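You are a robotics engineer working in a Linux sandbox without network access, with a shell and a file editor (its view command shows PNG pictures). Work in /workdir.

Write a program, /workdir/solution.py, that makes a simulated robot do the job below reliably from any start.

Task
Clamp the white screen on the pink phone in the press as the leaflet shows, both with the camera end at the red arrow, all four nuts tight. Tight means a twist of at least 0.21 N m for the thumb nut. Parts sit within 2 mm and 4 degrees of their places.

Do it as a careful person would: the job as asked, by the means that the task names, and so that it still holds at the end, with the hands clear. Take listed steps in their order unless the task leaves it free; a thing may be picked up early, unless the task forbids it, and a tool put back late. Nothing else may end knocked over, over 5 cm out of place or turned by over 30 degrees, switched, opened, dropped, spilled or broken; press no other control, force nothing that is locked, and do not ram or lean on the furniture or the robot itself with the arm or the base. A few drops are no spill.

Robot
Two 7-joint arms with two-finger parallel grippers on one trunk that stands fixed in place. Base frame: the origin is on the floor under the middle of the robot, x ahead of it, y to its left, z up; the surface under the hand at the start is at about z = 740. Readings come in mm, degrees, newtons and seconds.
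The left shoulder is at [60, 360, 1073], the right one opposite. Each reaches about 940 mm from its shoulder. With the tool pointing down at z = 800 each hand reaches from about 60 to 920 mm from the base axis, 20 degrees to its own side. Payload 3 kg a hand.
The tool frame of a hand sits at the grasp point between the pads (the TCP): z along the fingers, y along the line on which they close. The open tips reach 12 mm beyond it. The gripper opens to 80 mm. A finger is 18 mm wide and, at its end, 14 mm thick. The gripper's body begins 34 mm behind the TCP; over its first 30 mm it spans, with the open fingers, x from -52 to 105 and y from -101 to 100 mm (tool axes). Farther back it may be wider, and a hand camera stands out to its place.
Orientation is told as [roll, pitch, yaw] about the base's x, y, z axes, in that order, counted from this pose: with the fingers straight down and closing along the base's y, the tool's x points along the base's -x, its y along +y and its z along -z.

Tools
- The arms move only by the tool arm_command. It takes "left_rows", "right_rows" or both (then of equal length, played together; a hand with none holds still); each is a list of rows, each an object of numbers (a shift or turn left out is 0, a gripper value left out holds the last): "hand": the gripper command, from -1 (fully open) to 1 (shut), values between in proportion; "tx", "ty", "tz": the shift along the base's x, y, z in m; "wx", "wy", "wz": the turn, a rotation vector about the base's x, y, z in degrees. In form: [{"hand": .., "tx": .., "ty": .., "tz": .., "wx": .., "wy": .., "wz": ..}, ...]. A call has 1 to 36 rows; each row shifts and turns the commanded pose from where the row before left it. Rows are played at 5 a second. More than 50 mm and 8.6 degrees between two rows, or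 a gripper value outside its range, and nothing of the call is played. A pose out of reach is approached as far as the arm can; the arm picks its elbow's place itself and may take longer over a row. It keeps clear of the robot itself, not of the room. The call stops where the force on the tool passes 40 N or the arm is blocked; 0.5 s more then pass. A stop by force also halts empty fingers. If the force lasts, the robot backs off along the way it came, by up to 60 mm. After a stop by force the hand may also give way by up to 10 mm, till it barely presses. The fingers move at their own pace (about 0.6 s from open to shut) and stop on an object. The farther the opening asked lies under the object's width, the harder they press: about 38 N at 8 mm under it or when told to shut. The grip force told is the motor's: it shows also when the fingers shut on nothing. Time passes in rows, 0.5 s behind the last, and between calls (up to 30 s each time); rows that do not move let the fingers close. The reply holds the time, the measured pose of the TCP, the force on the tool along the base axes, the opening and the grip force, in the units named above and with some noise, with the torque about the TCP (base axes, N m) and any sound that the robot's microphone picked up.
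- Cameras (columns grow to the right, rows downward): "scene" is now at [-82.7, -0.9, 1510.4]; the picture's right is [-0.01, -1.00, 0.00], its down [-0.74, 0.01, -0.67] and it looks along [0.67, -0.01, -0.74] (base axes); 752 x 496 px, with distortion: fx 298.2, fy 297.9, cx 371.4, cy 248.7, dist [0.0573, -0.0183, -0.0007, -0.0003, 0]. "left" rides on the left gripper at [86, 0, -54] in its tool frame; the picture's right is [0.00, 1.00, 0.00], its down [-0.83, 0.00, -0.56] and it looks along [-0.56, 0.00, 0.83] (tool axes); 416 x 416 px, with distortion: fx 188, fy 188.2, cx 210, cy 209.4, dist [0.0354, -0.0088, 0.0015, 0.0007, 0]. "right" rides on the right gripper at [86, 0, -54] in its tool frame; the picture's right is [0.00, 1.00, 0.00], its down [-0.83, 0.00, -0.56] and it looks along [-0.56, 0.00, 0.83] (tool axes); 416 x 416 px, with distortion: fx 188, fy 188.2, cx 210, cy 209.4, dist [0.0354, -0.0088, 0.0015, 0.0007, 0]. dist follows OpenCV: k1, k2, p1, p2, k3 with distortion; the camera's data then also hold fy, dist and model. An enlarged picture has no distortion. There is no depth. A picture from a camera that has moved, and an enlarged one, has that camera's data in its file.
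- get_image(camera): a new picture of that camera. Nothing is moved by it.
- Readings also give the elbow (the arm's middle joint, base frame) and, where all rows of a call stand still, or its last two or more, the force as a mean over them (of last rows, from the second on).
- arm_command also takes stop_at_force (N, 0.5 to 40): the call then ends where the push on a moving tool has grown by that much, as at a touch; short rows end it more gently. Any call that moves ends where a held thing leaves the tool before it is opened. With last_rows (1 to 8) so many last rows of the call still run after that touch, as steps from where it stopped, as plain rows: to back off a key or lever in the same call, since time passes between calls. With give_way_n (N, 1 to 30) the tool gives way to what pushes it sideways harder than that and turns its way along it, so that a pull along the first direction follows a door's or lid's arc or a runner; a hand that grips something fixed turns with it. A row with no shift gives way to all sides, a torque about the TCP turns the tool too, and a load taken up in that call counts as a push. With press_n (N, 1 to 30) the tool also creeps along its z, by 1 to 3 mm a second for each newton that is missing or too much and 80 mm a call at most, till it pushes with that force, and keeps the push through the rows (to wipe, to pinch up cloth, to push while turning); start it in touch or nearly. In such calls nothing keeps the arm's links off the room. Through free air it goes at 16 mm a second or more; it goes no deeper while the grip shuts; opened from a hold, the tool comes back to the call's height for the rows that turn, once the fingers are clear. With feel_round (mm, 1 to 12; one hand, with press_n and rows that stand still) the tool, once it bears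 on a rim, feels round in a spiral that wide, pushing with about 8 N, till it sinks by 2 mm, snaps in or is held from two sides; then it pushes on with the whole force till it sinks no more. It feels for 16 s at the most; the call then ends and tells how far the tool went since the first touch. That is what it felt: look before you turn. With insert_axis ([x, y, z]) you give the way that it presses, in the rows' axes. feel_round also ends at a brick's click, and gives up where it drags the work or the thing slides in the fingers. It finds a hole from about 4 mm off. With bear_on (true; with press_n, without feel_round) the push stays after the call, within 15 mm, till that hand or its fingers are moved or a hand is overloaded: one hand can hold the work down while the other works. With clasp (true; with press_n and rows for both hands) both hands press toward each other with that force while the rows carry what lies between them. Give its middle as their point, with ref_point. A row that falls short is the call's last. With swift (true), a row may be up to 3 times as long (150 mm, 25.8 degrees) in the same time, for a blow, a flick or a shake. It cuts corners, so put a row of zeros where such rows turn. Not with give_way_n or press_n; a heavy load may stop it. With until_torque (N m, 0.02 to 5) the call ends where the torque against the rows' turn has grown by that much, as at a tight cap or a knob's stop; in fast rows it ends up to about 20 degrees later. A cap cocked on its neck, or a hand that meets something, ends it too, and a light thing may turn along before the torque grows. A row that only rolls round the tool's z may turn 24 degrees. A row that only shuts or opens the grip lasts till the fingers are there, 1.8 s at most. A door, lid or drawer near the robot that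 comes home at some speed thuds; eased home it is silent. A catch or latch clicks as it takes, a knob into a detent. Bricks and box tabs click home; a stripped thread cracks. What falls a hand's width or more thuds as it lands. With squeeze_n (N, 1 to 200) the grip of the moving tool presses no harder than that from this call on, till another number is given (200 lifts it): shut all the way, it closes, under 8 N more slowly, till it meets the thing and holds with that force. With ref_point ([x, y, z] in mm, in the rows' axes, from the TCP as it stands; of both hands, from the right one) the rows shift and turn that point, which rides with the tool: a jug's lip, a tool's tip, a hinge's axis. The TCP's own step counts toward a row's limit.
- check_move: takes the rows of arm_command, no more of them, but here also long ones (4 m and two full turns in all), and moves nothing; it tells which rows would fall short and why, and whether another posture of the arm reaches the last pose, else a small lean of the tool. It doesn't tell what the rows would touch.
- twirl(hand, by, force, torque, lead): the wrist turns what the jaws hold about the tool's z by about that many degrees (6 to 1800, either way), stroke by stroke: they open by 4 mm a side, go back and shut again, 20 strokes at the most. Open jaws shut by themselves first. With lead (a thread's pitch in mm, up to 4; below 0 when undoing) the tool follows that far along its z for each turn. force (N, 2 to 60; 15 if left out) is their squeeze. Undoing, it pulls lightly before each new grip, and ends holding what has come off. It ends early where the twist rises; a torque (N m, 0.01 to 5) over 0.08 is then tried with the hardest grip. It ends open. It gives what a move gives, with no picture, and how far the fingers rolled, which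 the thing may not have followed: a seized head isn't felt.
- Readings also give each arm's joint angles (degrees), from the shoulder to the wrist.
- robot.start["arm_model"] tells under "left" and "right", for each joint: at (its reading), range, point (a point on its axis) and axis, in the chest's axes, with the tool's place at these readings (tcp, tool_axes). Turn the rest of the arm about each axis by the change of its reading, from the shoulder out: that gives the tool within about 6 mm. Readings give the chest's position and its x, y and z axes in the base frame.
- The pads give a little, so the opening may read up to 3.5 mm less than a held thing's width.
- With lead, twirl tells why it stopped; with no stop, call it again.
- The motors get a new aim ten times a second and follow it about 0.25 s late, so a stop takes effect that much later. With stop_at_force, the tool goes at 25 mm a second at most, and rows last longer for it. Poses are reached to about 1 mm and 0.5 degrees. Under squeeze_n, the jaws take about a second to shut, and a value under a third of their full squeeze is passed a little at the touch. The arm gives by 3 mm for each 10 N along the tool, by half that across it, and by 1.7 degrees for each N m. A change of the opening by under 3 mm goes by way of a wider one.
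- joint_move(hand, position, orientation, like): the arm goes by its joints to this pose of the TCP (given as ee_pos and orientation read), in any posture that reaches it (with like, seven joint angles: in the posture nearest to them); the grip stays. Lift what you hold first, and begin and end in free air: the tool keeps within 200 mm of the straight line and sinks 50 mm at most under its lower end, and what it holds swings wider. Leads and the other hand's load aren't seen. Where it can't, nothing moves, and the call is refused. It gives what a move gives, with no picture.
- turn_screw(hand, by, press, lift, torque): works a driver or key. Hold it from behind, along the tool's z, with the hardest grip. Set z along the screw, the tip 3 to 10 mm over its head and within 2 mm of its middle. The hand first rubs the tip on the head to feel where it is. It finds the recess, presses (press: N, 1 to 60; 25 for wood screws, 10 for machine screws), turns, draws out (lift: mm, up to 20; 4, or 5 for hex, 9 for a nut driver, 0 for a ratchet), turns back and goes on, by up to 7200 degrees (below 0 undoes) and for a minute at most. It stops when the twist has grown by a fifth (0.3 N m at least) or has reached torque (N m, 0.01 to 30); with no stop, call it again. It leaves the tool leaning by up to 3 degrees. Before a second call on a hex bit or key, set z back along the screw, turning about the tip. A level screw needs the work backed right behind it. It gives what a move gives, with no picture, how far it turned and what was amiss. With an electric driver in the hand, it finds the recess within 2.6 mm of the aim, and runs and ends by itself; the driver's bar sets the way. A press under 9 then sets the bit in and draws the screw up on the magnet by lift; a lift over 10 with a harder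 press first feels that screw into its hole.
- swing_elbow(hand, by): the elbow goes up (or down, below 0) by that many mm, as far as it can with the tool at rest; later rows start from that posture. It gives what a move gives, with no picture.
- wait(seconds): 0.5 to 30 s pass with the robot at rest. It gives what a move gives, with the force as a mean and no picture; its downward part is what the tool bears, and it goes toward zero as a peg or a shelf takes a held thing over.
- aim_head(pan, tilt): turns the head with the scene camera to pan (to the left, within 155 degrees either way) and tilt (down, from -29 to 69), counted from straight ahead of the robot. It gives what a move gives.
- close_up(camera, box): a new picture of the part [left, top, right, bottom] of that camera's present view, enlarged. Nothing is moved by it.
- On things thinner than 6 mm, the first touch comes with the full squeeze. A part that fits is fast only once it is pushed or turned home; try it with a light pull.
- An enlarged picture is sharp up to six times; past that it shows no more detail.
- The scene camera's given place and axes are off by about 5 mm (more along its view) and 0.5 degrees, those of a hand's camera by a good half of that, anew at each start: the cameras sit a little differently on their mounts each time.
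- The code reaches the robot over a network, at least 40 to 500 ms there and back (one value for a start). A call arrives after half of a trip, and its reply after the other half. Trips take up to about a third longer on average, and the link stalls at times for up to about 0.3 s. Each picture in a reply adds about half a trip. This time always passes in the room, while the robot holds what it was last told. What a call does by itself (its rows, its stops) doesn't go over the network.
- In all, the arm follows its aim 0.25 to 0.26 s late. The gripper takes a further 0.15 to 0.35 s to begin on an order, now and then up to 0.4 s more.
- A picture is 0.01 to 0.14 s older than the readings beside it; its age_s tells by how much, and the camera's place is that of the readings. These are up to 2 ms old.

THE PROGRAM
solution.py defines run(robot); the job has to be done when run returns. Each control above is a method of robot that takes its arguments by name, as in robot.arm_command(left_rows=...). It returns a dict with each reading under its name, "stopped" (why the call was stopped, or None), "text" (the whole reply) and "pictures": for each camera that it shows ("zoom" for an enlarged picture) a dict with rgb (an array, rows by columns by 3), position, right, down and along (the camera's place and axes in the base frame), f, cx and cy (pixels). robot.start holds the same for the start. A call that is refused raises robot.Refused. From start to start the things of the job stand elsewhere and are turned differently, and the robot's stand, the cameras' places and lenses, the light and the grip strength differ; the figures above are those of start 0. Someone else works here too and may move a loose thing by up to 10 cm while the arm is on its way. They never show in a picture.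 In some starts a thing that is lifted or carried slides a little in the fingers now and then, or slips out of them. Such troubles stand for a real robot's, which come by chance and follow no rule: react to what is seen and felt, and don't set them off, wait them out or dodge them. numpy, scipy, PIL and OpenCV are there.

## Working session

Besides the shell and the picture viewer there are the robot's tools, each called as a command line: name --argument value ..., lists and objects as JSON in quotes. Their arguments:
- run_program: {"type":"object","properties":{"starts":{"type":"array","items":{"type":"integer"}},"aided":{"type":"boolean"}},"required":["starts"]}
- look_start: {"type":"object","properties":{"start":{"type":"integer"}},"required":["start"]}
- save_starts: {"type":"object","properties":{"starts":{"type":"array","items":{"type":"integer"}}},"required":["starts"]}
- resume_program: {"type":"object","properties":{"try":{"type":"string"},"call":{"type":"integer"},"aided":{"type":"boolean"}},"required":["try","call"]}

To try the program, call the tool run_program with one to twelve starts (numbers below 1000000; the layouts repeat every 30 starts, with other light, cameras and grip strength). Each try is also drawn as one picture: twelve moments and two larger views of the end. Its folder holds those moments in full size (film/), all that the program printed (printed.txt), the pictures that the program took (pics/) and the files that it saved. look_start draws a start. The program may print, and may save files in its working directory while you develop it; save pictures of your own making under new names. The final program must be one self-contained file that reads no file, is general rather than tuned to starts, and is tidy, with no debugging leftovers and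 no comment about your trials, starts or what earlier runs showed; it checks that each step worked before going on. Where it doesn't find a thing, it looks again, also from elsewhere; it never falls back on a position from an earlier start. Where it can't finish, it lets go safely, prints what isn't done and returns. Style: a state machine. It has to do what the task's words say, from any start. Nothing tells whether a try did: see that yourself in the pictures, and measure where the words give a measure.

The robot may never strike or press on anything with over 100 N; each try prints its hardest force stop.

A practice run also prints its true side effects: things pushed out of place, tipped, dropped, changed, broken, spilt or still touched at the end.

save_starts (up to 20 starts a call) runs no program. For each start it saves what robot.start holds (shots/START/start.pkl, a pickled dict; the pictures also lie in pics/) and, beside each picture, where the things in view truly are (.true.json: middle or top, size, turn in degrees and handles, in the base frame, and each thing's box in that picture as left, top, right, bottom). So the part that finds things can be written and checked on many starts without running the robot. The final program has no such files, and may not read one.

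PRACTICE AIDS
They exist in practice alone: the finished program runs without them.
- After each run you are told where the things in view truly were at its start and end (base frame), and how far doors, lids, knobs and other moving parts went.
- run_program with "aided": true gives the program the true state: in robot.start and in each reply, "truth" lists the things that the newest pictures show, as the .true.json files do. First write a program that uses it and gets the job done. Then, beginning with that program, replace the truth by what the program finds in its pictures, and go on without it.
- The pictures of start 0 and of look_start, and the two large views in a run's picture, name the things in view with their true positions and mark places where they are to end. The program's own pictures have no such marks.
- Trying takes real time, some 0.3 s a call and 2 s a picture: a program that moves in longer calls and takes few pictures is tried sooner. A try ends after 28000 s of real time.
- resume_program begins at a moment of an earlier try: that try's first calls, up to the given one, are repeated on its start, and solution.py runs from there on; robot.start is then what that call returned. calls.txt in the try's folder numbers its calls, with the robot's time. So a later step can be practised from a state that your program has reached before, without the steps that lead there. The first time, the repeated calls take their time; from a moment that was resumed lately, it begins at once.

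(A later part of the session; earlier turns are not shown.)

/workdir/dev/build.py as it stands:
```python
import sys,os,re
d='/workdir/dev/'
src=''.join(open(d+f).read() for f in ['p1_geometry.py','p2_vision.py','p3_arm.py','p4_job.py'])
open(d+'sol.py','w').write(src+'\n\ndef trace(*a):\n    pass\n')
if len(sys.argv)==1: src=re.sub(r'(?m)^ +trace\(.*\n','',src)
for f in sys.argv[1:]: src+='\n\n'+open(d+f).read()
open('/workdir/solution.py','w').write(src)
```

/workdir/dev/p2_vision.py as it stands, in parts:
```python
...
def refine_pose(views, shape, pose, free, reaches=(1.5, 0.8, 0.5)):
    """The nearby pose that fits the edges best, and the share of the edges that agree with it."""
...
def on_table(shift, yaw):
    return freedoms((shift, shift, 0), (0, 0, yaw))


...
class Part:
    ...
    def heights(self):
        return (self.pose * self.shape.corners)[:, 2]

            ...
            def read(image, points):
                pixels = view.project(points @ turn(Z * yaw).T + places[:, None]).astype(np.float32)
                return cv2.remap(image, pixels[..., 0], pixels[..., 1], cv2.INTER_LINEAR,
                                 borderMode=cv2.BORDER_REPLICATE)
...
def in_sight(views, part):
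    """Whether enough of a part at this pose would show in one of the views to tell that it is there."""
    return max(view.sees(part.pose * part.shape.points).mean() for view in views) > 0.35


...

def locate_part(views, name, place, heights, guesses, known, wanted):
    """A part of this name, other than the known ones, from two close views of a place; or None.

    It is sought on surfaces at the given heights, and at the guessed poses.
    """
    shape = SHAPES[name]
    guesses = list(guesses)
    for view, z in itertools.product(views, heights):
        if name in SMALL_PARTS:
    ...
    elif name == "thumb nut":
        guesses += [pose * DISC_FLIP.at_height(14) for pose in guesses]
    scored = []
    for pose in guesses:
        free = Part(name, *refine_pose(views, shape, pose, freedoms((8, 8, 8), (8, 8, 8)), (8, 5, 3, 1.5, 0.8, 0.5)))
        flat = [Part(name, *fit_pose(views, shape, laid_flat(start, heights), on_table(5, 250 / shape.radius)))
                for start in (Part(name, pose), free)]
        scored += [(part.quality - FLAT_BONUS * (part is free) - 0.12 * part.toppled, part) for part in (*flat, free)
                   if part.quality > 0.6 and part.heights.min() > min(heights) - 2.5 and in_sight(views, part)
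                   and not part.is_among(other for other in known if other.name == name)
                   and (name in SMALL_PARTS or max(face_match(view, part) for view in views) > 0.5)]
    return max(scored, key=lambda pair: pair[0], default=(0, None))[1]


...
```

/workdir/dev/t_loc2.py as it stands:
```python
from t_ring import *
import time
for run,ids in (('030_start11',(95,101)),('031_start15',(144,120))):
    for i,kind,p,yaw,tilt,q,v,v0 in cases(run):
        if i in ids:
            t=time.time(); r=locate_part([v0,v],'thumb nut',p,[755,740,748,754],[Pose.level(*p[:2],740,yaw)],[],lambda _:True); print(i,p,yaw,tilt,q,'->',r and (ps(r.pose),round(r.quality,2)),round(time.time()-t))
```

```bash
cd /workdir/dev; sed -n 470,995p p4_job.py
```

```text
        self.bench = Bench()
        self.plan = None
        self.held = None
        self.goal = None
        self.insertions = 0
        self.twists = {self.bench.steps[-1][i]: [] for i in (0, 2, 1, 3)}
        self.ghosts = []
        self.setbacks = []
        self.failed_in = None

    def run(self):
        state, history = State.FIND_PRESS, []
        while state is not State.END:
            history.append(self.progress)
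            if state is State.CHOOSE and history.count(self.progress) > self.MOST_STATES_IN_A_ROW:
                state = State.FINISH
            try:
                state = getattr(self, state.name.lower())()
            except (Setback, *FIT_ERRORS) as setback:
                print(f"Setback in {state.name}: {setback}")
                self.setbacks += [self.progress] * (3 if state is State.SEARCH else 1)
                self.failed_in = state
                state = State.END if state is State.FINISH else State.RECOVER

    @property
    def progress(self):
        return len(self.bench.filled) + len(self.twists) - len(self.slack_nuts())

    # Looking over the bench

    def find_press(self):
        self.take_turn(None)
        ahead = Pose((620, -30, ROUGH_TABLE_Z + PRESS_THICKNESS))
        for view in self.scene.views_of(square_round(ahead, 280, 340)):
            self.bench.press = find_press(view, ahead.p, 380, SOCKETS)
            if self.bench.press:
                return State.CALIBRATE
        raise Setback("the press is not in sight")

    def calibrate(self):
        bench, poses = self.bench, [self.bench.press]
        for arm in reversed(self.arms):
            self.take_turn(arm)
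            poses.append(calibrate_camera(arm, poses[-1]))
        if poses[1].gap_to(poses[2]) > 1.5 or abs(poses[1].p[2] - poses[2].p[2]) > 2:
            raise Setback("the two hands do not see the press at one place")
        self.scene.correct(poses[0], poses[2])
        bench.press = poses[2].at_height((poses[1].p[2] + poses[2].p[2]) / 2)
        return State.FIND_LEAFLET

    def find_leaflet(self):
        bench = self.bench
        self.take_turn(None)
        for view in self.scene.views_of(bench.press.p + np.array([(80, 360, 0), (80, -360, 0), (330, 0, 270)])):
            bench.leaflet = find_leaflet(view, bench.press)
            if bench.leaflet:
                return State.SURVEY
        raise Setback("the leaflet is not in sight")

    def survey(self):
        """Finds the press and the loose parts with the scene camera."""
        bench = self.bench
        self.take_turn(None)
        for view in self.scene.views_of(square_round(Pose(bench.press.p - 75 * X), 250, 345)):
            press = find_press(view, bench.press.p, 200, bench.empty_sockets())
            if press:
                break
        else:
            raise Setback("the press is not in sight")
        if press.gap_to(bench.press) > 6 or abs(wrap(press.yaw - bench.press.yaw)) > 3:
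            bench.press = press
        bench.loose = [part for part in bench.loose if is_in_place(view, part)]
        heights = bench.support_heights if bench.homes else bench.support_heights[:1]
        self.add_loose_parts(view, heights)
        if not bench.homes:
            bench.homes = [Part(part.name, part.pose) for part in bench.loose]
        return State.CHOOSE

    def add_loose_parts(self, view, heights):
        """Looks for the parts that are neither fitted nor known."""
        bench = self.bench
        known = bench.fitted() + bench.loose
        slabs = [name for name in FACES if bench.unknown(name)]
        parts = []
        for z in heights if slabs else ():
            parts += find_slabs(view, (bench.press.p - 60 * X) * (1, 1, 0) + z * Z, 440, slabs, bench.may_hold_parts)
        if any(bench.unknown(name) for name in SMALL_PARTS):
            small = [part for part in known if part.name in SMALL_PARTS]
            parts += find_small_parts(view, bench.table_z, bench.may_hold_parts, small, fallen=bool(bench.homes))
        for part in sorted(parts, key=lambda part: -part.quality):
            others = bench.loose + [other for other in known + self.ghosts if other.name == part.name]
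            if bench.unknown(part.name) and all(part.gap_to(other) > 18 for other in others):
                bench.loose.append(part)

    def look_nearby(self):
        """Looks for the part that was being moved round the place where it was last known."""
        part = self.plan.part
        if part in self.bench.loose:
            self.bench.loose.remove(part)
        if self.look_for(part.name, part.middle):
            return State.CHOOSE
        self.ghosts.append(Part(part.name, part.pose))
        return State.SURVEY

    def search(self):
        """Looks for a missing part with the hands' cameras, over the press and all round it."""
        bench = self.bench
        name = bench.open_seats()[0].name
        for x, y in ((0, 0), (-170, 0), (-160, 200), (0, 200), (-160, -200), (0, -200), (-290, 90), (-290, -90)):
            if self.look_for(name, bench.press.p + (x, y, 0)):
                return State.CHOOSE
        self.ghosts.clear()
        raise Setback(f"no {name} is in sight")

    def look_for(self, name, place):
        """Looks at a place from two sides; tells whether a part of this name has turned up there."""
        bench = self.bench
        planner = Planner(bench, self.arms, name)
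        sights = [(planner.pose_cost(arm, tool, 80) + arm.parked + tool.gap_to(Pose(place)) / 30, arm, tool)
                  for arm, yaw, back in itertools.product(self.arms, range(0, 360, 30), (0, 60))
                  for tool in [arm.within_reach(tool_pose(place[0] - back, place[1], bench.table_z + 165, yaw))]]
        sights.sort(key=lambda sight: sight[0])
        _, arm, first = sights[0]
        second = next(tool for _, other, tool in sights
                      if other is arm and np.linalg.norm(first.rotation_to(tool)) > 75)
        self.take_turn(arm)
        arm.set_opening(80)
        seats = [(bench.press * seat.pose).moved(Z * rise) for seat in bench.open_seats() for rise in (0, 8)]

        def locate(tools, field, guesses):
            views = []
            for tool in tools:
                arm.travel(tool, tool.p[2])
                views.append(arm.look(field(tool), bench.solids() + [bench.slab()]))
            trace(f'look_for {name} {place.round()}')
            known = bench.loose + bench.fitted()
            return locate_part(views, name, place, bench.perch_heights, guesses, known, bench.may_hold_parts)

        found = locate((first, second),
                       lambda tool: square_round(Pose(place, tool.R).at_height(bench.table_z), 135, 150), seats)
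        if found:
            trace('found ' + name, found.pose, found.quality)
            found = locate((second, first), lambda _: box_round(found.pose, found.shape, 15), [found.pose]) or found
            trace('found2 ' + name, found.pose, found.quality)
            bench.loose.append(found)
        return found is not None

    def take_turn(self, arm):
        """Parks every arm but this one."""
        for other in self.arms:
            if other is not arm:
                other.park(self.bench.safe_z)

    def measure_press(self, arm, hidden_by=()):
        """Measures the press afresh from where the hand is; tells whether it was found."""
        bench = self.bench
        shape = press_shape(bench.empty_sockets())
        view = arm.look(box_round(bench.press, shape, 10), bench.solids() + list(hidden_by))
        pose, quality = fit_pose([view], shape, bench.press, on_table(6, 2))
        trace('press', bench.press.inverse() * pose, quality)
        if quality > 0.55:
            bench.press = pose
        return quality > 0.55

    # Taking a part

    def choose(self):
        bench = self.bench
        seats = bench.open_seats()
        if not seats:
            return State.TIGHTEN
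        parts = [part for part in bench.loose if part.name == seats[0].name]
        if not parts:
            return State.SEARCH
        for part in parts:
            if seat := bench.seat_of(part):
                bench.loose.remove(part)
                if part.name == "thumb nut":
                    self.plan = Plan(0.0, self.arm_for_nut(seat), part, None, seat)
                    return State.RETURN_TO_NUT
                bench.filled[seat] = seat.pose
                return State.CHOOSE
        self.plan = Planner(bench, self.arms, seats[0].name).best_plan(parts, seats)
        if not self.plan:
            self.plan = Plan(math.inf, None, parts[0], None)
            raise Setback(f"no hand has room and reach to take the {seats[0].name} to its seat")
        self.insertions = 0
        return State.APPROACH

    def approach(self):
        """Goes over the part, and measures it from there and from just above it."""
        bench, plan = self.bench, self.plan
        arm, part = plan.arm, plan.part
        self.take_turn(arm)
        arm.set_opening(plan.opening)
        arm.travel((part.pose * plan.grip).at_height(bench.safe_z), bench.safe_z)
        others, views = bench.solids(without=part) + [bench.slab()], []
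        for margin, doubt in ((22, 10), (6, 2)):
            if views and arm.lower((part.pose * plan.grip).at_height(part.heights.max() + FINGER_TIP + 12)):
                raise Setback(f"the hand met something above the {part.name}")
            views.append(arm.look(box_round(part.pose, part.shape, margin), others))
            seen = measure_part(views, part, bench.support_heights, doubt)
            trace(('high ', 'low ')[len(views) - 1] + part.name, seen.pose, seen.quality)
            if seen.quality < 0.55:
                raise Setback(f"the {part.name} is not where it was")
            if part.name in ("phone", "screen") and camera_end_sign(views[0], seen) < 0:
                seen.pose = seen.pose * HALF_TURN
            poses = [seen.pose * likeness for likeness in likenesses(part.name)]
            surprises = [np.linalg.norm(part.pose.rotation_to(pose)) for pose in poses]
            part.pose = poses[np.argmin(surprises)]
            tool = part.pose * plan.grip
            cost = Planner(bench, self.arms, part.name).pose_cost(arm, tool, plan.opening, part)
            if min(surprises) > 30 or cost == math.inf:
                arm.failed_poses.append(tool)
                arm.rise(bench.safe_z)
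                return State.CHOOSE
        return State.GRASP

    def grasp(self):
        bench, plan = self.bench, self.plan
        arm, part = plan.arm, plan.part
        tool = part.pose * plan.grip
        stopped = arm.lower(tool, guarded=60)
        if stopped and arm.pose.p[2] > tool.p[2] + 2:
            arm.failed_poses.append(tool)
            raise Setback(f"the fingers met something beside the {part.name}")
        if stopped or arm.reading("force")[2] > 2:
            arm.move(arm.pose.moved(0.8 * Z))
        if arm.shut() or not (arm.grips(plan.width) if plan.seat else arm.held_width()):
            arm.failed_poses.append(tool)
            self.let_go()
            raise Setback(f"the fingers did not shut on the {part.name}")
        self.held = as_held(part, arm.pose)
        bench.loose.remove(part)
        arm.rise(bench.safe_z, step=10)
        self.check_hold()
        return State.CARRY if plan.seat else State.PUT_DOWN

    def holds_part(self):
        return self.held is not None and self.plan.arm.held_width() > 0

    def check_hold(self):
        if not self.holds_part():
            raise Setback(f"the {self.plan.part.name} is not in the fingers")

    def measure_held(self):
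        """Measures how the part lies between the fingers; tells whether it was made out."""
        arm, part = self.plan.arm, self.plan.part
        self.check_hold()
        view = arm.look(box_round(arm.pose * self.held, part.shape, 10))
        pose, quality = measure_in_hand(view, part.shape, arm.pose, self.held)
        trace('held ' + part.name, self.held.inverse() * pose, quality)
        if quality > 0.5:
            self.held = pose
        return quality > 0.5

    # Fitting it

    def carry(self):
        """Brings the part over its seat, and measures both."""
        bench, plan = self.bench, self.plan
        arm, part = plan.arm, plan.part

        def best_goal():
            planner = Planner(bench, self.arms, part.name)
            return planner.placing(arm, self.held, planner.seat_goals(plan.seat), part)[1]

        goal = best_goal()
        if goal:
            above = (goal * self.held.inverse()).at_height(bench.safe_z)
            for tool in (above, arm.within_reach(above.moved((-70, 0, 30))), above):
                arm.travel(tool, bench.safe_z, CARRY_STEP)
                if self.measure_held():
                    break
            else:
                raise Setback(f"the {part.name} cannot be made out between the fingers")
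            if tool is not above:
                arm.travel(above, bench.safe_z, CARRY_STEP)
            if not self.measure_press(arm, part.shape.at(arm.pose * self.held)):
                raise Setback("the press is not where it was")
            goal = best_goal()
        self.goal = goal
        return State.INSERT if goal else State.PUT_DOWN

    def insert(self):
        bench, arm, seat = self.bench, self.plan.arm, self.plan.seat
        tool = self.goal * self.held.inverse()
        depth = seat.rim - seat.pose.p[2]
        spare = overhang(seat.name, self.held)

        def height():
            return (self.goal.inverse() * arm.pose * self.held).p[2]

        self.insertions += 1
        if not arm.lower(tool.moved(Z * (depth + 6)), guarded=15):
            arm.lower(tool.moved(Z * (depth + 3)))
        trace('above', self.goal.inverse() * arm.pose * self.held)
        self.check_hold()
        if seat.name in SMALL_PARTS:
            arm.feel_into(8 if seat.name == "corner stop" else 5, 4)
        else:
            entered = max(depth - 5, spare)
            if arm.move(tool.moved(Z * entered), step=1.5, stop_at_force=5) and height() > entered + 1.5:
                arm.feel_into(8, 3)
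            for _ in range(3):
                if spare + 1 < height() < entered + 3:
                    relief = np.clip(arm.reading("force"), -5, 5) * (0.15, 0.15, 0)
                    arm.move(arm.pose.moved(relief + Z * (spare - 1 - height())), step=3, stop_at_force=6)
        trace('seated', self.goal.inverse() * arm.pose * self.held)
        self.check_hold()
        if seat.name == "thumb nut" and height() < 2:
            self.held = self.held * DISC_FLIP
            raise Setback("a nut slid down over the thread, so it is upside down")
        if height() > (depth - NUT_LEAD_IN / 2 if seat.name == "thumb nut" else spare + 2.5):
            print(f"The {seat.name} did not go in; it is lifted and measured again.")
            arm.rise(bench.safe_z, step=6)
            return State.CARRY if self.insertions < 3 else State.PUT_DOWN
        self.plan.part.pose = arm.pose * self.held
        self.let_go()
        return State.RUN_NUT_DOWN if seat.name == "thumb nut" else State.CHECK_SEAT

    def let_go(self):
        self.plan.arm.set_opening(self.plan.opening)
        self.held = None

    def put_down(self):
        """Sets the held part down on a free place, for a new grip."""
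        bench, plan = self.bench, self.plan
        arm, part = plan.arm, plan.part
        arm.rise(bench.safe_z)
        self.measure_held()
        planner = Planner(bench, self.arms, part.name)
        choices = [[plan.rest] if plan.rest else []] + [bench.rests(part, tilt) for tilt in (0, 90, 180)]
        rests = (planner.placing(arm, self.held, rests, part, planner.slack)[1] for rests in choices)
        rest = next((rest for rest in rests if rest), part.pose)
        tool = tool_for(part.name, self.held, rest, planner.slack)
        arm.travel(tool.at_height(bench.safe_z), bench.safe_z, CARRY_STEP)
        self.check_hold()
        if not arm.lower(tool.moved(3 * Z), guarded=40):
            arm.move(tool.moved(-(RISER_HEIGHT + 3) * Z), step=1.5, stop_at_force=3)
        self.check_hold()
        self.let_go()
        part.pose = rest
        bench.loose.append(part)
        arm.move(arm.pose * Pose(-20 * Z), step=5)
        arm.rise(bench.safe_z, step=10)
        return State.CHOOSE if plan.rest else State.SURVEY

    def check_seat(self):
        bench, arm, seat = self.bench, self.plan.arm, self.plan.seat
        arm.rise(bench.safe_z, step=10)
        shape = SHAPES[seat.name]
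        in_press = bench.press.inverse() * self.goal
        self.measure_press(arm, shape.at(self.goal))
        goal = bench.press * in_press
        own = Cluster(shape.at(goal))
        others = [solid for solid in bench.solids() if Cluster([solid]).clearance(own) > -1]
        view = arm.look(box_round(goal, shape, 10), others + [bench.slab()])
        seen = told_from_lookalikes([view], Part(seat.name, *fit_pose([view], shape, goal, on_table(3, 4))))
        error = goal.inverse() * seen.pose
        trace('check ' + seat.name, error, seen.quality)
        if seen.quality < 0.55 or np.linalg.norm(error.p) > 2 or abs(error.yaw) > 4:
            raise Setback(f"the {seat.name} does not sit right")
        if seat.name in ("phone", "screen") and camera_end_sign(view, seen) < 0:
            raise Setback(f"the camera end of the {seat.name} is not at the arrow")
        bench.filled[seat] = seat.pose
        return State.CHOOSE

    # The nuts

    def nut_tool(self, arm, seat, height):
        """The pose that puts the open fingers round a nut at this height above its seat."""
        place = self.bench.press * seat.pose.p + Z * (height + NUT_GRIP_HEIGHT)
        return tool_pose(*place, yaw_and_lean(arm.pose)[0])

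    def measure_nut(self, arm, seat, height):
        """How far a nut that is on its post stands above its seat, or None if it is not there."""
        shape = SHAPES["thumb nut"]
        pose = (self.bench.press * seat.pose).moved(Z * height)
        view = arm.look(box_round(pose, shape, 14))
        pose, quality = fit_pose([view], shape, pose, freedoms((0, 0, 7), (0, 0, 15)), freedoms((0.5, 0.5, 0)))
        error = (self.bench.press * seat.pose).inverse() * pose
        trace('nut', error, quality)
        return error.p[2] if quality > 0.5 and np.linalg.norm(error.p[:2]) < 3 else None

    def arm_for_nut(self, seat):
        tool = tool_pose(*(self.bench.press * seat.pose.p), 0)
        planner = Planner(self.bench, self.arms, "thumb nut")
        return min(self.arms, key=lambda arm: planner.arm_cost(arm, tool) + 1.5 * arm.parked)

    def reach_round_nut(self, arm, seat, height):
        """Brings the open fingers down round a nut that is on its post."""
        bench = self.bench
        self.take_turn(arm)
        arm.set_opening(NUT_OPENING)
        above = tool_pose(*(bench.press * seat.pose.p)[:2], bench.safe_z, 0)
        arm.travel(above, bench.safe_z)
        if not self.measure_press(arm):
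            raise Setback("the press is not where it was")
        if arm.lower(self.nut_tool(arm, seat, height), guarded=25):
            raise Setback("the fingers met something beside a nut")

    def return_to_nut(self):
        """Goes back to a nut that has turned up on its post."""
        plan = self.plan
        self.reach_round_nut(plan.arm, plan.seat, (plan.part.pose.p - self.bench.press * plan.seat.pose.p)[2])
        return State.RUN_NUT_DOWN

    def run_nut_down(self):
        """Spins the nut down its post, stroke by stroke, until it bears on the bar."""
        bench, arm, seat = self.bench, self.plan.arm, self.plan.seat
        height = (self.plan.part.pose.p - bench.press * seat.pose.p)[2]
        arm.settle(self.nut_tool(arm, seat, height))
        for _ in range(16):
            sinking = min(THREAD_PITCH * STROKE / 360, max(0.0, height))
            arm.wind_up(STROKE)
            arm.shut(squeeze=15)
            if not arm.grips(NUT_WIDTH):
                break
            stopped = arm.screw(STROKE, arm.ROLL_STEP, sinking, until_torque=SNUG_TORQUE)
            arm.set_opening(NUT_OPENING)
            height -= sinking
            if stopped:
                height = self.measure_nut(arm, seat, height)
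                if height is None:
                    break
                if height < 3:
                    bench.filled[seat] = seat.pose
                    arm.rise(bench.safe_z)
                    return State.CHOOSE
                arm.settle(self.nut_tool(arm, seat, height))
        raise Setback("a nut does not run down its post")

    def slack_nuts(self):
        """The seats of the nuts that have yet to prove tight in a second or later round."""
        return [seat for seat, twists in self.twists.items() if len(twists) < 2 or twists[-1] < TIGHT_TORQUE]

    def tighten(self):
        """Tightens the next nut, going crosswise round after round."""
        seat = min(self.slack_nuts(), key=lambda seat: len(self.twists[seat]), default=None)
        if seat is None or len(self.twists[seat]) == self.MOST_ROUNDS:
            return State.FINISH
        arm = self.arm_for_nut(seat)
        self.reach_round_nut(arm, seat, 0)
        twist = self.tightening_stroke(arm)
        if twist < AMPLE_TORQUE:
            twist = max(twist, self.tightening_stroke(arm))
        height = self.measure_nut(arm, seat, 0)
        if height is not None and height > 4:
            raise Setback("a nut is stuck above the bar")
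        arm.rise(self.bench.safe_z)
        self.twists[seat].append(twist)
        return State.TIGHTEN

    def tightening_stroke(self, arm):
        """Takes up the slack, then turns in small steps till the twist is ample or the nut forces the pads apart.

        Returns the greatest twist that the nut has stood.
        """
        arm.wind_up(130)
        if arm.shut() or not arm.grips(NUT_WIDTH):
            raise Setback("the fingers did not shut on a nut")
        readings, narrowest, twist = [], math.inf, 0.0
        arm.screw(80, 3, until_torque=SNUG_TORQUE)
        while len(readings) < 22 and twist < AMPLE_TORQUE and arm.opening < narrowest + 1.2:
            narrowest = min(narrowest, arm.opening)
            arm.screw(2, 2)
            readings.append(arm.reading("ft_torque")[2])
            twist = max(twist, sum(readings[-2:]) / 2)
        trace(f'twists {twist:.2f} {readings}')
        arm.set_opening(NUT_OPENING)
        return twist

    # Setbacks and the end

    def recover(self):
        bench = self.bench
        excess = max(len(self.setbacks) - self.MOST_SETBACKS,
                     self.setbacks.count(self.setbacks[-1]) - self.MOST_SETBACKS_IN_A_ROW)
        if self.holds_part() and excess <= 2:
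            self.plan.seat = self.plan.rest = None
            return State.PUT_DOWN
        if excess > 0:
            return State.FINISH
        if self.held is not None:
            self.plan.part.pose = self.plan.arm.pose * self.held
        elif self.failed_in is State.APPROACH:
            self.plan.arm.failed_poses.append(self.plan.part.pose * self.plan.grip)
        self.clear_hands()
        if not bench.leaflet:
            return State.FIND_PRESS
        return State.LOOK_NEARBY if self.failed_in in self.HANDLING else State.SURVEY

    def clear_hands(self):
        """Sets down whatever is still held, lets go and lifts the hands clear of the work."""
        if self.holds_part():
            arm = self.plan.arm
            arm.move(arm.pose.at_height(self.bench.table_z + FINGER_TIP), step=3, stop_at_force=4)
        self.held = None
        for arm in self.arms:
            if not arm.parked:
                if arm.reading("grasp_force") > 2:
                    arm.set_opening(arm.opening + 2 * FINGER_PLAY)
                arm.rise(self.bench.safe_z, step=10)

    def finish(self):
        bench = self.bench
        undone = [f"{bench.missing(name)} x {name} not fitted" for name in SHAPES if bench.missing(name)]
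        if self.slack_nuts():
            undone.append(f"{len(self.slack_nuts())} x thumb nut not proved tight")
        if undone:
            print("Not done: " + ", ".join(undone))
        else:
            stood = ", ".join(f"{twists[-1]:.2f}" for twists in self.twists.values())
            print(f"The screen is clamped; the nuts have stood twists of {stood} N m.")
        self.clear_hands()
        self.take_turn(None)
        return State.END


def run(robot):
    Job(robot).run()
```

```bash
cd /workdir/dev; python3 - <<'E'
s=open('p2_vision.py').read()
s=s.replace('''def locate_part(views, name, place, heights, guesses, known, wanted):''','''def is_confirmed(views, part):
    """Whether a fit is good, or else good in each view by itself, since views differ by a mm or so."""
    alone = (refine_pose([view], part.shape, part.pose, on_table(1, 3))[1] for view in views)
    return part.quality > 0.6 or part.quality > 0.35 and min(alone) > 0.62


def locate_part(views, name, place, heights, guesses, known, wanted):''')
s=s.replace('''if part.quality > 0.6 and part.heights.min() > min(heights) - 2.5 and in_sight(views, part)''','''if part.heights.min() > min(heights) - 2.5 and in_sight(views, part) and is_confirmed(views, part)''')
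open('p2_vision.py','w').write(s)
E
python3 build.py dbg.py x14.py; cat t_ring.py; time python3 t_loc2.py; awk 'length>120' p2_vision.py
```

```text
import tv,pickle,re,glob,sys
from tv import *
def mounts(run):
    M={}
    for l in open(f'/workdir/runs/{run}/printed.txt'):
        m=re.match(r'(?:# )?calib (\w+) \[([^\]]*)\]',l)
        if m: M[m[1]]=mount(np.array(m[2].split(),float))
    return M
def cases(run):
    S=pickle.load(open(f'/workdir/runs/{run}/shots.pkl','rb')); M=mounts(run); last=None
    for l in open(f'/workdir/runs/{run}/printed.txt'):
        m=re.match(r'\s+\[shot (\d+)',l)
        if m: last=int(m[1])
        m=re.match(r'# (high|low|found2) thumb nut \[([^\]]*)\] yaw (\S+) tilt (\S+) q(\S+)',l)
        if m: yield last,m[1],np.array(m[2].split(),float),float(m[3]),float(m[4]),float(m[5]),view(S[last],M),view(S[last-1],M)
if __name__=='__main__':
  RING=Shape([prism(circle(8,sides=24),0,5)],[(a,b,-Z,-Z) for a,b,_,_ in drawn(circle(8,sides=24),0)],1.0)
  FLIP=Pose((0,0,19),turn(X*180))
  for run in sys.argv[1:]:
    o=[]
    for i,kind,p,yaw,tilt,q,v,v0 in cases(run):
        if q<.55 or 8<tilt<170: continue
        pose=Pose.level(*p,yaw)*FLIP if tilt<90 else Pose(p,turn(Z*yaw)@turn(X*180))
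        a=EdgeProbe(v,RING,pose,.8).find()
        p2,q2=refine_pose([v],RING,pose,freedoms((1,1,0)),(1.2,.6,.5))
        b=EdgeProbe(v,RING,p2,.5).find()
        o.append(f"{i}{kind[0]}{'*' if tilt>90 else ''}:{a.agrees(pose).mean():.2f}/{q2:.2f}/{np.median(b.strength.max(axis=1)):.1f}")
    print(run,' '.join(o))
95 [ 458.3 -211.6  740.3] -14.5 0.0 0.65 -> ('[ 458.4 -211.4  740. ] yaw -15.0 tilt 0.0', 0.6) 28
101 [ 462.7 -211.6  740.3] 14.3 0.0 0.63 -> ('[ 462.5 -212.   740. ] yaw 43.3 tilt 0.0', 0.6) 31
120 [481.7  13.1 753.7] 19.1 180.0 0.76 -> ('[481.8  13.3 754. ] yaw 21.6 tilt 180.0', 0.8) 29
144 [489.4  83.8 739.7] 33.6 0.0 0.6 -> ('[490.   83.2 754. ] yaw -12.6 tilt 180.0', 0.68) 31
real	2m1.075s
user	2m12.808s
sys	0m1.107s
```

run_program --starts '[15,12]' --aided true

```text
start 15: the program ran to its end; ended at 2032 s after 499 calls; force stops 0; side effects: sp stop1 on the floor; picture: runs/032_start15/film.png
truly, at the start (base frame, mm): corner stop middle [509.0, -66.0, 755.0], turned 47.0 degrees; corner stop middle [427.0, 91.0, 755.0], turned 142.0 degrees; corner stop middle [442.0, 239.0, 755.0], turned 173.0 degrees; corner stop middle [553.0, 90.0, 755.0], turned 52.0 degrees; black rubber pad middle [530.0, 226.0, 757.0], turned -92.0 degrees; pink phone body middle [630.0, 222.0, 759.0], turned -92.0 degrees; white phone screen middle [730.0, 217.0, 756.0], turned -92.0 degrees; red rubber pad middle [507.0, -173.0, 757.0], turned -90.0 degrees; pressure plate middle [602.0, -172.0, 760.0], turned -90.0 degrees; clamp bar middle [677.0, -171.0, 760.0], turned -90.0 degrees; clamp bar middle [732.0, -171.0, 760.0], turned -90.0 degrees; thumb nut middle [442.0, 163.0, 747.0], turned 136.0 degrees; thumb nut middle [544.0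, -5.0, 747.0], turned -82.0 degrees; thumb nut middle [481.0, 19.0, 747.0], turned 169.0 degrees; thumb nut middle [545.0, 43.0, 747.0], turned -101.0 degrees; press parts board middle [607.0, -172.0, 747.0], turned -90.0 degrees
truly, at the end (base frame, mm): corner stop middle [518.0, -86.0, 755.0], turned 178.0 degrees; corner stop middle [1000.0, 60.0, 15.0], turned 43.0 degrees; corner stop middle [442.0, 239.0, 755.0], turned 173.0 degrees; corner stop middle [553.0, 90.0, 755.0], turned 52.0 degrees; black rubber pad middle [530.0, 226.0, 757.0], turned -92.0 degrees; pink phone body middle [630.0, 222.0, 759.0], turned -92.0 degrees; white phone screen middle [730.0, 217.0, 756.0], turned -92.0 degrees; red rubber pad middle [508.0, -173.0, 757.0], turned -89.0 degrees; pressure plate middle [602.0, -172.0, 760.0], turned -90.0 degrees; clamp bar middle [677.0, -171.0, 760.0], turned -90.0 degrees; clamp bar middle [732.0, -171.0, 760.0], turned -90.0 degrees; thumb nut middle [617.0, 60.0, 810.0], turned -110.0 degrees; thumb nut middle [713.0, 0.0, 810.0], turned 74.0 degrees; thumb nut middle [440.0, 187.0, 753.0], turned -61.0 degrees; thumb nut middle [713.0, 60.0, 810.0], turned -15.0 degrees; orange staff t-shirt middle [687.0, -437.0, 765.0]

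start 12: the program ran to its end; ended at 1568 s after 387 calls; force stops 0; side effects: none; picture: runs/032_start12/film.png
truly, at the start (base frame, mm): corner stop middle [588.0, 52.0, 755.0], turned 84.0 degrees; corner stop middle [483.0, -113.0, 755.0], turned 71.0 degrees; corner stop middle [541.0, 20.0, 755.0], turned 140.0 degrees; corner stop middle [456.0, -27.0, 755.0], turned 120.0 degrees; black rubber pad middle [562.0, 191.0, 757.0], turned -93.0 degrees; pink phone body middle [662.0, 186.0, 759.0], turned -93.0 degrees; white phone screen middle [762.0, 180.0, 756.0], turned -93.0 degrees; red rubber pad middle [525.0, -225.0, 757.0], turned -95.0 degrees; pressure plate middle [620.0, -233.0, 760.0], turned -95.0 degrees; clamp bar middle [695.0, -240.0, 760.0], turned -95.0 degrees; clamp bar middle [749.0, -245.0, 760.0], turned -95.0 degrees; thumb nut middle [517.0, -50.0, 747.0], turned 92.0 degrees; thumb nut middle [613.0, -3.0, 747.0], turned -4.0 degrees; thumb nut middle [617.0, -55.0, 747.0], turned 162.0 degrees; thumb nut middle [566.0, -72.0, 747.0], turned -99.0 degrees; phone parts board middle [662.0, 186.0, 747.0], turned -93.0 degrees
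truly, at the end (base frame, mm): corner stop middle [588.0, 52.0, 755.0], turned 84.0 degrees; corner stop middle [483.0, -113.0, 755.0], turned 71.0 degrees; corner stop middle [554.0, 40.0, 755.0], turned 89.0 degrees; corner stop middle [447.0, -33.0, 755.0], turned 123.0 degrees; black rubber pad middle [562.0, 191.0, 757.0], turned -93.0 degrees; pink phone body middle [662.0, 186.0, 759.0], turned -93.0 degrees; white phone screen middle [762.0, 180.0, 756.0], turned -93.0 degrees; red rubber pad middle [525.0, -225.0, 757.0], turned -95.0 degrees; pressure plate middle [620.0, -233.0, 760.0], turned -95.0 degrees; clamp bar middle [695.0, -240.0, 760.0], turned -95.0 degrees; clamp bar middle [749.0, -245.0, 760.0], turned -95.0 degrees; thumb nut middle [655.0, 1.0, 767.0], turned -37.0 degrees; thumb nut middle [763.0, -50.0, 810.0], turned 15.0 degrees; thumb nut middle [667.0, 10.0, 810.0], turned -101.0 degrees; thumb nut middle [763.0, 10.0, 810.0], turned -97.0 degrees; orange staff t-shirt middle [737.0, -487.0, 765.0]
```

```bash
cd /workdir; for s in 15 12; do echo "=== $s"; grep -E '^(Setback|Not|The|setb|Trace|  File|[A-Za-z]*Error|# (FORCED|truth|found2|plan))' runs/032_start$s/printed.txt | cut -c1-190; done
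```

```text
=== 15
# plan left thumb nut [441. 166. 740.] cost 0.7 wrist -17 lean [ 0. -0.  0.] seat [-30.  48.  41.] rest None
# FORCED DROP [500.  30. 859.] [ -0. -78.   0.]
Setback in GRASP: the thumb nut is not in the fingers
# found2 thumb nut [492.1 -23.9 739.8] yaw 31.9 tilt 0.0 q0.86
# truth [([492.0, -24.0, 747.0], -12.0, 0), ([544.0, -5.0, 747.0], -82.0, 0), ([481.0, 19.0, 747.0], 169.0, 0), ([545.0, 43.0, 747.0], -101.0, 0)] | middle [492.1 -23.9 746.8]
# plan left thumb nut [481.  21. 740.] cost 0.0 wrist -54 lean [ 0. -0.  0.] seat [-30. -48.  41.] rest None
# FORCED DROP [500.  30. 860.] [  0. -78.   0.]
Setback in GRASP: the thumb nut is not in the fingers
# found2 thumb nut [499.3 -76.1 753.2] yaw -91.6 tilt 90.0 q0.85
# truth [([492.0, -24.0, 747.0], -12.0, 0), ([544.0, -5.0, 747.0], -82.0, 0), ([492.0, -76.0, 753.0], -91.0, 90), ([545.0, 43.0, 747.0], -101.0, 0)] | middle [492.3 -75.9 753.2]
# plan left thumb nut [492. -24. 740.] cost 0.68 wrist -17 lean [-0. -0.  0.] seat [-30. -48.  41.] rest None
# FORCED DROP [499.  30. 860.] [ -0. -78.   0.]
Setback in GRASP: the thumb nut is not in the fingers
# found2 thumb nut [ 516.8 -100.8  758.1] yaw 165.9 tilt 88.5 q0.64
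# truth [([421.0, 100.0, 747.0], 94.0, 180), ([544.0, -5.0, 747.0], -82.0, 0), ([492.0, -76.0, 753.0], -91.0, 90), ([545.0, 43.0, 747.0], -101.0, 0)] | middle [518.5 -94.  758.3]
# plan left thumb nut [544.  -4. 740.] cost 0.98 wrist -77 lean [ 0. -0.  0.] seat [-30. -48.  41.] rest None
# plan left thumb nut [545.  44. 740.] cost 1.8 wrist -115 lean [ 0. -0.  0.] seat [-30.  48.  41.] rest None
# plan left thumb nut [544.  -6. 740.] cost 0.11 wrist 29 lean [ 0. -0.  0.] seat [-30. -48.  41.] rest None
# FORCED DROP [499.  30. 860.] [ -0. -78.   0.]
Setback in GRASP: the thumb nut is not in the fingers
# found2 thumb nut [445.5  63.  739.8] yaw 21.7 tilt 0.0 q0.81
# truth [([421.0, 100.0, 747.0], 94.0, 180), ([445.0, 63.0, 747.0], -173.0, 0), ([492.0, -76.0, 753.0], -91.0, 90)] | middle [445.5  63.  746.8]
# plan left thumb nut [445.  63. 740.] cost 0.0 wrist -31 lean [ 0. -0.  0.] seat [-30. -48.  41.] rest None
# FORCED DROP [500.  30. 859.] [  0. -78.   0.]
Setback in GRASP: the thumb nut is not in the fingers
# found2 thumb nut [506.   28.6 753.8] yaw 16.1 tilt 180.0 q0.91
# truth [([421.0, 100.0, 747.0], 94.0, 180), ([506.0, 29.0, 747.0], -87.0, 180), ([492.0, -76.0, 753.0], -91.0, 90)] | middle [506.   28.6 746.8]
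# plan left thumb nut [499. -76. 753.] cost 19.05 wrist -136 lean [ -1. -44.   0.] seat None rest [494.04318715 -22.35299376 739.8459861 ]
# plan left thumb nut [498. -76. 747.] cost 22.99 wrist 44 lean [-0.  0.  0.] seat None rest [494.04318715 -29.35299376 753.1757625 ]
# plan right thumb nut [494. -29. 753.] cost 10.96 wrist -52 lean [-44.   0.   0.] seat None rest [489.74644222  92.65460806 739.8459861 ]
# plan right thumb nut [490.  93. 740.] cost 0.0 wrist -74 lean [ 0. -0.  0.] seat [-30. -48.  41.] rest None
# FORCED DROP [499.  30. 860.] [  0. -78.   0.]
Setback in GRASP: the thumb nut is not in the fingers
# truth [([421.0, 100.0, 747.0], 94.0, 180), ([506.0, 29.0, 747.0], -87.0, 180), ([505.0, 31.0, 767.0], -91.0, 90)] | middle None
# plan right thumb nut [425. 103. 753.] cost 10.2 wrist -134 lean [  5. -44.   0.] seat None rest [474.94100468  88.64173008 739.8459861 ]
Setback in APPROACH: the thumb nut is not where it was
# found2 thumb nut [421.4  99.9 753.8] yaw -41.8 tilt 180.0 q0.81
# truth [([421.0, 100.0, 747.0], 94.0, 180), ([506.0, 29.0, 747.0], -87.0, 180), ([505.0, 31.0, 767.0], -91.0, 90)] | middle [421.4  99.9 746.8]
# plan left thumb nut [421. 100. 754.] cost 21.81 wrist -96 lean [ 37. -33.   0.] seat None rest [421.01928243  98.97043296 753.1757625 ]
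# plan left thumb nut [421.  99. 753.] cost 8.59 wrist -9 lean [31. 31.  0.] seat None rest [425.96902989  94.02068549 739.8459861 ]
Setback in APPROACH: the thumb nut is not where it was
# found2 thumb nut [413.9 114.1 739.8] yaw -9.1 tilt 0.0 q0.85
# truth [([414.0, 114.0, 747.0], -85.0, 0), ([506.0, 29.0, 747.0], -87.0, 180), ([505.0, 31.0, 767.0], -91.0, 90)] | middle [413.9 114.1 746.8]
# plan left thumb nut [414. 114. 740.] cost 0.0 wrist -34 lean [ 0. -0.  0.] seat [-30. -48.  41.] rest None
# plan left thumb nut [506.  29. 754.] cost 14.1 wrist -7 lean [-0.  0.  0.] seat None rest [425.96902989  94.02068549 753.8459861 ]
# plan left thumb nut [507.  28. 740.] cost 0.02 wrist -8 lean [ 0. -0.  0.] seat [30. 48. 41.] rest None
Setback in APPROACH: the thumb nut is not where it was
# found2 thumb nut [512.5  30.8 767.2] yaw -91.5 tilt 90.0 q0.70
# truth [([617.0, 60.0, 810.0], -110.0, 0), ([506.0, 29.0, 747.0], -87.0, 180), ([505.0, 31.0, 767.0], -91.0, 90)] | middle [505.5  31.  767.2]
# plan left thumb nut [512.  31. 767.] cost 8.94 wrist -145 lean [ -1. -44.   0.] seat None rest [466.71788359  14.20371897 739.8459861 ]
Setback in APPROACH: the thumb nut is not where it was
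# found2 thumb nut [512.6  30.6 767.2] yaw -91.5 tilt 90.0 q0.78
# truth [([617.0, 60.0, 810.0], -110.0, 0), ([506.0, 29.0, 747.0], -87.0, 180), ([505.0, 31.0, 767.0], -91.0, 90)] | middle [505.6  30.8 767.2]
# plan right thumb nut [513.  31. 767.] cost 9.55 wrist -137 lean [ -1. -44.   0.] seat None rest [466.71788359  14.20371897 739.8459861 ]
Setback in APPROACH: the thumb nut is not where it was
# found2 thumb nut [512.4  30.1 767.2] yaw -91.3 tilt 90.0 q0.72
# truth [([617.0, 60.0, 810.0], -110.0, 0), ([506.0, 29.0, 747.0], -87.0, 180), ([505.0, 31.0, 767.0], -91.0, 90)] | middle [505.4  30.3 767.2]
# plan right thumb nut [512.  30. 767.] cost 10.85 wrist -137 lean [ -1. -44.   0.] seat None rest [453.29433346  57.46397276 739.8459861 ]
Setback in APPROACH: the thumb nut is not where it was
# found2 thumb nut [512.5  30.1 767.2] yaw -91.0 tilt 90.0 q0.75
# truth [([617.0, 60.0, 810.0], -110.0, 0), ([506.0, 29.0, 747.0], -87.0, 180), ([505.0, 31.0, 767.0], -91.0, 90)] | middle [505.5  30.2 767.2]
# plan left thumb nut [512.  30. 767.] cost 11.64 wrist -144 lean [ -1. -44.   0.] seat None rest [466.71788359  14.20371897 739.8459861 ]
# plan left thumb nut [467.  14. 740.] cost 0.02 wrist -50 lean [ 0. -0.  0.] seat [30. 48. 41.] rest None
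Setback in GRASP: the fingers met something beside the thumb nut
# found2 thumb nut [466.5  14.8 739.8] yaw -8.7 tilt 0.0 q0.79
# truth [] | middle [466.5  14.8 746.8]
# plan left thumb nut [466.  15. 740.] cost 0.02 wrist -28 lean [ 0. -0.  0.] seat [30. 48. 41.] rest None
Setback in GRASP: the fingers met something beside the thumb nut
# found2 thumb nut [466.6  14.7 739.8] yaw 50.3 tilt 0.0 q0.80
# truth [([508.0, 29.0, 747.0], -83.0, 180), ([466.0, 15.0, 747.0], 67.0, 0)] | middle [466.6  14.7 746.8]
# plan left thumb nut [467.  15. 740.] cost 0.03 wrist -89 lean [ 0. -0.  0.] seat [30. 48. 41.] rest None
# FORCED DROP [501.  29. 860.] [ -0. -78.   0.]
Setback in GRASP: the thumb nut is not in the fingers
# found2 thumb nut [508.3  29.2 753.8] yaw -11.2 tilt 180.0 q0.82
# truth [([617.0, 60.0, 810.0], -110.0, 0), ([508.0, 29.0, 747.0], -83.0, 180)] | middle [508.3  29.2 746.8]
# plan left thumb nut [508.  29. 754.] cost 14.12 wrist -95 lean [0. 0. 0.] seat None rest [425.96902989  94.02068549 753.8459861 ]
# plan left thumb nut [426.  94. 754.] cost 20.62 wrist -54 lean [50.  0.  0.] seat None rest [453.29433346  64.46397276 753.1757625 ]
# plan left thumb nut [467.  21. 753.] cost 9.72 wrist -49 lean [44.  0.  0.] seat None rest [466.71788359  14.20371897 739.8459861 ]
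Setback in APPROACH: the thumb nut is not where it was
# found2 thumb nut [470.2  34.2 739.8] yaw 45.8 tilt 0.0 q0.88
# truth [([470.0, 34.0, 747.0], 61.0, 0)] | middle [470.2  34.2 746.8]
# plan left thumb nut [470.  34. 740.] cost 0.02 wrist -36 lean [-0.  0.  0.] seat [30. 48. 41.] rest None
Not done: 4 x corner stop not fitted, 1 x black pad not fitted, 1 x phone not fitted, 1 x screen not fitted, 1 x red pad not fitted, 1 x pressure plate not fitted, 2 x clamp bar not fitted, 
setbacks 16
=== 12
# plan right thumb nut [565. -73. 740.] cost 0.71 wrist -1 lean [ 0. -0.  0.] seat [-30. -48.  41.] rest None
# FORCED DROP [549. -17. 862.] [  0. -77.   0.]
Setback in GRASP: the thumb nut is not in the fingers
# found2 thumb nut [502.7  66.2 753.7] yaw -19.1 tilt 180.0 q0.86
# truth [([517.0, -50.0, 747.0], 92.0, 0), ([613.0, -3.0, 747.0], -4.0, 0), ([617.0, -55.0, 747.0], 162.0, 0), ([503.0, 66.0, 747.0], -32.0, 180)] | middle [502.7  66.2 746.7]
# plan left thumb nut [612.  -3. 740.] cost 2.73 wrist 2 lean [ 0. -0.  0.] seat [-30.  48.  41.] rest None
# FORCED DROP [549. -20. 860.] [  0. -78.   0.]
Setback in GRASP: the thumb nut is not in the fingers
# found2 thumb nut [541.   -5.5 753.7] yaw -7.2 tilt 180.0 q0.73
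# truth [([517.0, -50.0, 747.0], 92.0, 0), ([541.0, -6.0, 747.0], 159.0, 180), ([617.0, -55.0, 747.0], 162.0, 0), ([503.0, 66.0, 747.0], -32.0, 180)] | middle [541.   -5.5 746.7]
# plan left thumb nut [515. -50. 740.] cost 0.0 wrist -44 lean [ 0. -0.  0.] seat [-30. -48.  41.] rest None
# FORCED DROP [548. -21. 859.] [ -0. -78.   0.]
Setback in GRASP: the thumb nut is not in the fingers
# found2 thumb nut [ 632.5 -143.7  739.7] yaw -54.0 tilt 0.0 q0.53
# truth [([541.0, -6.0, 747.0], 159.0, 180), ([617.0, -55.0, 747.0], 162.0, 0), ([503.0, 66.0, 747.0], -32.0, 180)] | middle [ 632.5 -143.7  746.7]
# plan left thumb nut [616. -56. 740.] cost 0.14 wrist -125 lean [ 0. -0.  0.] seat [-30. -48.  41.] rest None
# plan right thumb nut [ 633. -144.  740.] cost 1.84 wrist -75 lean [-0. -0.  0.] seat [30. 48. 41.] rest None
Setback in GRASP: the fingers met something beside the thumb nut
# found2 thumb nut [ 633.4 -144.7  739.7] yaw 44.1 tilt 0.0 q0.58
# truth [([633.0, -144.0, 747.0], -40.0, 0)] | middle [ 633.4 -144.7  746.7]
# plan right thumb nut [ 633. -145.  740.] cost 1.14 wrist -54 lean [0. 0. 0.] seat [30. 48. 41.] rest None
# plan right thumb nut [ 634. -144.  740.] cost 3.14 wrist -75 lean [0. 0. 0.] seat [30. 48. 41.] rest None
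# FORCED DROP [549. -21. 859.] [  0. -78.   0.]
Setback in GRASP: the thumb nut is not in the fingers
# found2 thumb nut [659.2   7.  767. ] yaw -36.0 tilt 90.0 q0.86
# truth [([655.0, 1.0, 767.0], -36.0, 90), ([537.0, -2.0, 747.0], 149.0, 180), ([667.0, 10.0, 810.0], -101.0, 0), ([503.0, 66.0, 747.0], -32.0, 180)] | middle [655.1   1.3 767. ]
# plan right thumb nut [541.  -5. 754.] cost 21.8 wrist -46 lean [ 0. -0.  0.] seat None rest [515.01897272 -50.46928491 753.66931132]
# plan right thumb nut [515. -50. 754.] cost 30.0 wrist 79 lean [35. 35.  0.] seat None rest [510.06922525 -45.51953744 752.99908772]
# plan right thumb nut [516. -49. 754.] cost 21.66 wrist -37 lean [-0. -0.  0.] seat None rest [515.01897272 -50.46928491 753.66931132]
# plan left thumb nut [515. -50. 754.] cost 30.45 wrist -3 lean [35. 35.  0.] seat None rest [510.06922525 -45.51953744 752.99908772]
# plan left thumb nut [515. -52. 754.] cost 22.91 wrist 27 lean [-0.  0.  0.] seat None rest [565.09459869 -72.70455538 753.66931132]
# plan left thumb nut [565. -73. 754.] cost 32.38 wrist -139 lean [  0. -50.   0.] seat None rest [510.06922525 -45.51953744 752.99908772]
# plan left thumb nut [510. -46. 753.] cost 13.84 wrist -3 lean [31. 31.  0.] seat None rest [467.29866412 -70.81930208 739.66931132]
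Setback in APPROACH: the thumb nut is not where it was
# found2 thumb nut [499.  -36.5 739.7] yaw -4.3 tilt 0.0 q0.90
# truth [([499.0, -37.0, 747.0], -110.0, 0), ([503.0, 66.0, 747.0], -32.0, 180)] | middle [499.  -36.5 746.7]
# plan right thumb nut [499. -37. 740.] cost 1.88 wrist 11 lean [-0.  0.  0.] seat [30. 48. 41.] rest None
# plan right thumb nut [503.  66. 754.] cost 22.83 wrist -87 lean [ 0. -0.  0.] seat None rest [565.09459869 -72.70455538 753.66931132]
# plan left thumb nut [565. -73. 754.] cost 33.32 wrist -139 lean [  0. -50.   0.] seat None rest [510.06922525 -45.51953744 752.99908772]
# plan left thumb nut [565. -74. 754.] cost 23.53 wrist -80 lean [0. 0. 0.] seat None rest [565.09459869 -72.70455538 753.66931132]
# plan right thumb nut [565. -73. 754.] cost 35.03 wrist -150 lean [  0. -50.   0.] seat None rest [510.06922525 -45.51953744 752.99908772]
# plan right thumb nut [566. -73. 754.] cost 22.8 wrist 24 lean [ 0. -0.  0.] seat None rest [515.01897272 -50.46928491 753.66931132]
Setback in GRASP: the right hand was stopped on its way up (stopped in row 15 (right hand): the held thing left the tool; the commanded pose is now the measured one)
# found2 thumb nut [639.1 -36.6 753. ] yaw -90.6 tilt 90.0 q0.89
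# truth [([655.0, 1.0, 767.0], -36.0, 90), ([632.0, -37.0, 753.0], 89.0, 90)] | middle [632.1 -36.5 753. ]
# plan right thumb nut [639. -37. 753.] cost 16.34 wrist -150 lean [ -0. -44.   0.] seat None rest [467.29866412 -70.81930208 739.66931132]
# plan right thumb nut [467. -71. 740.] cost 2.46 wrist -55 lean [ 0. -0.  0.] seat [-30.  48.  41.] rest None
Not done: 4 x corner stop not fitted, 1 x black pad not fitted, 1 x phone not fitted, 1 x screen not fitted, 1 x red pad not fitted, 1 x pressure plate not fitted, 2 x clamp bar not fitted, 
setbacks 7
```

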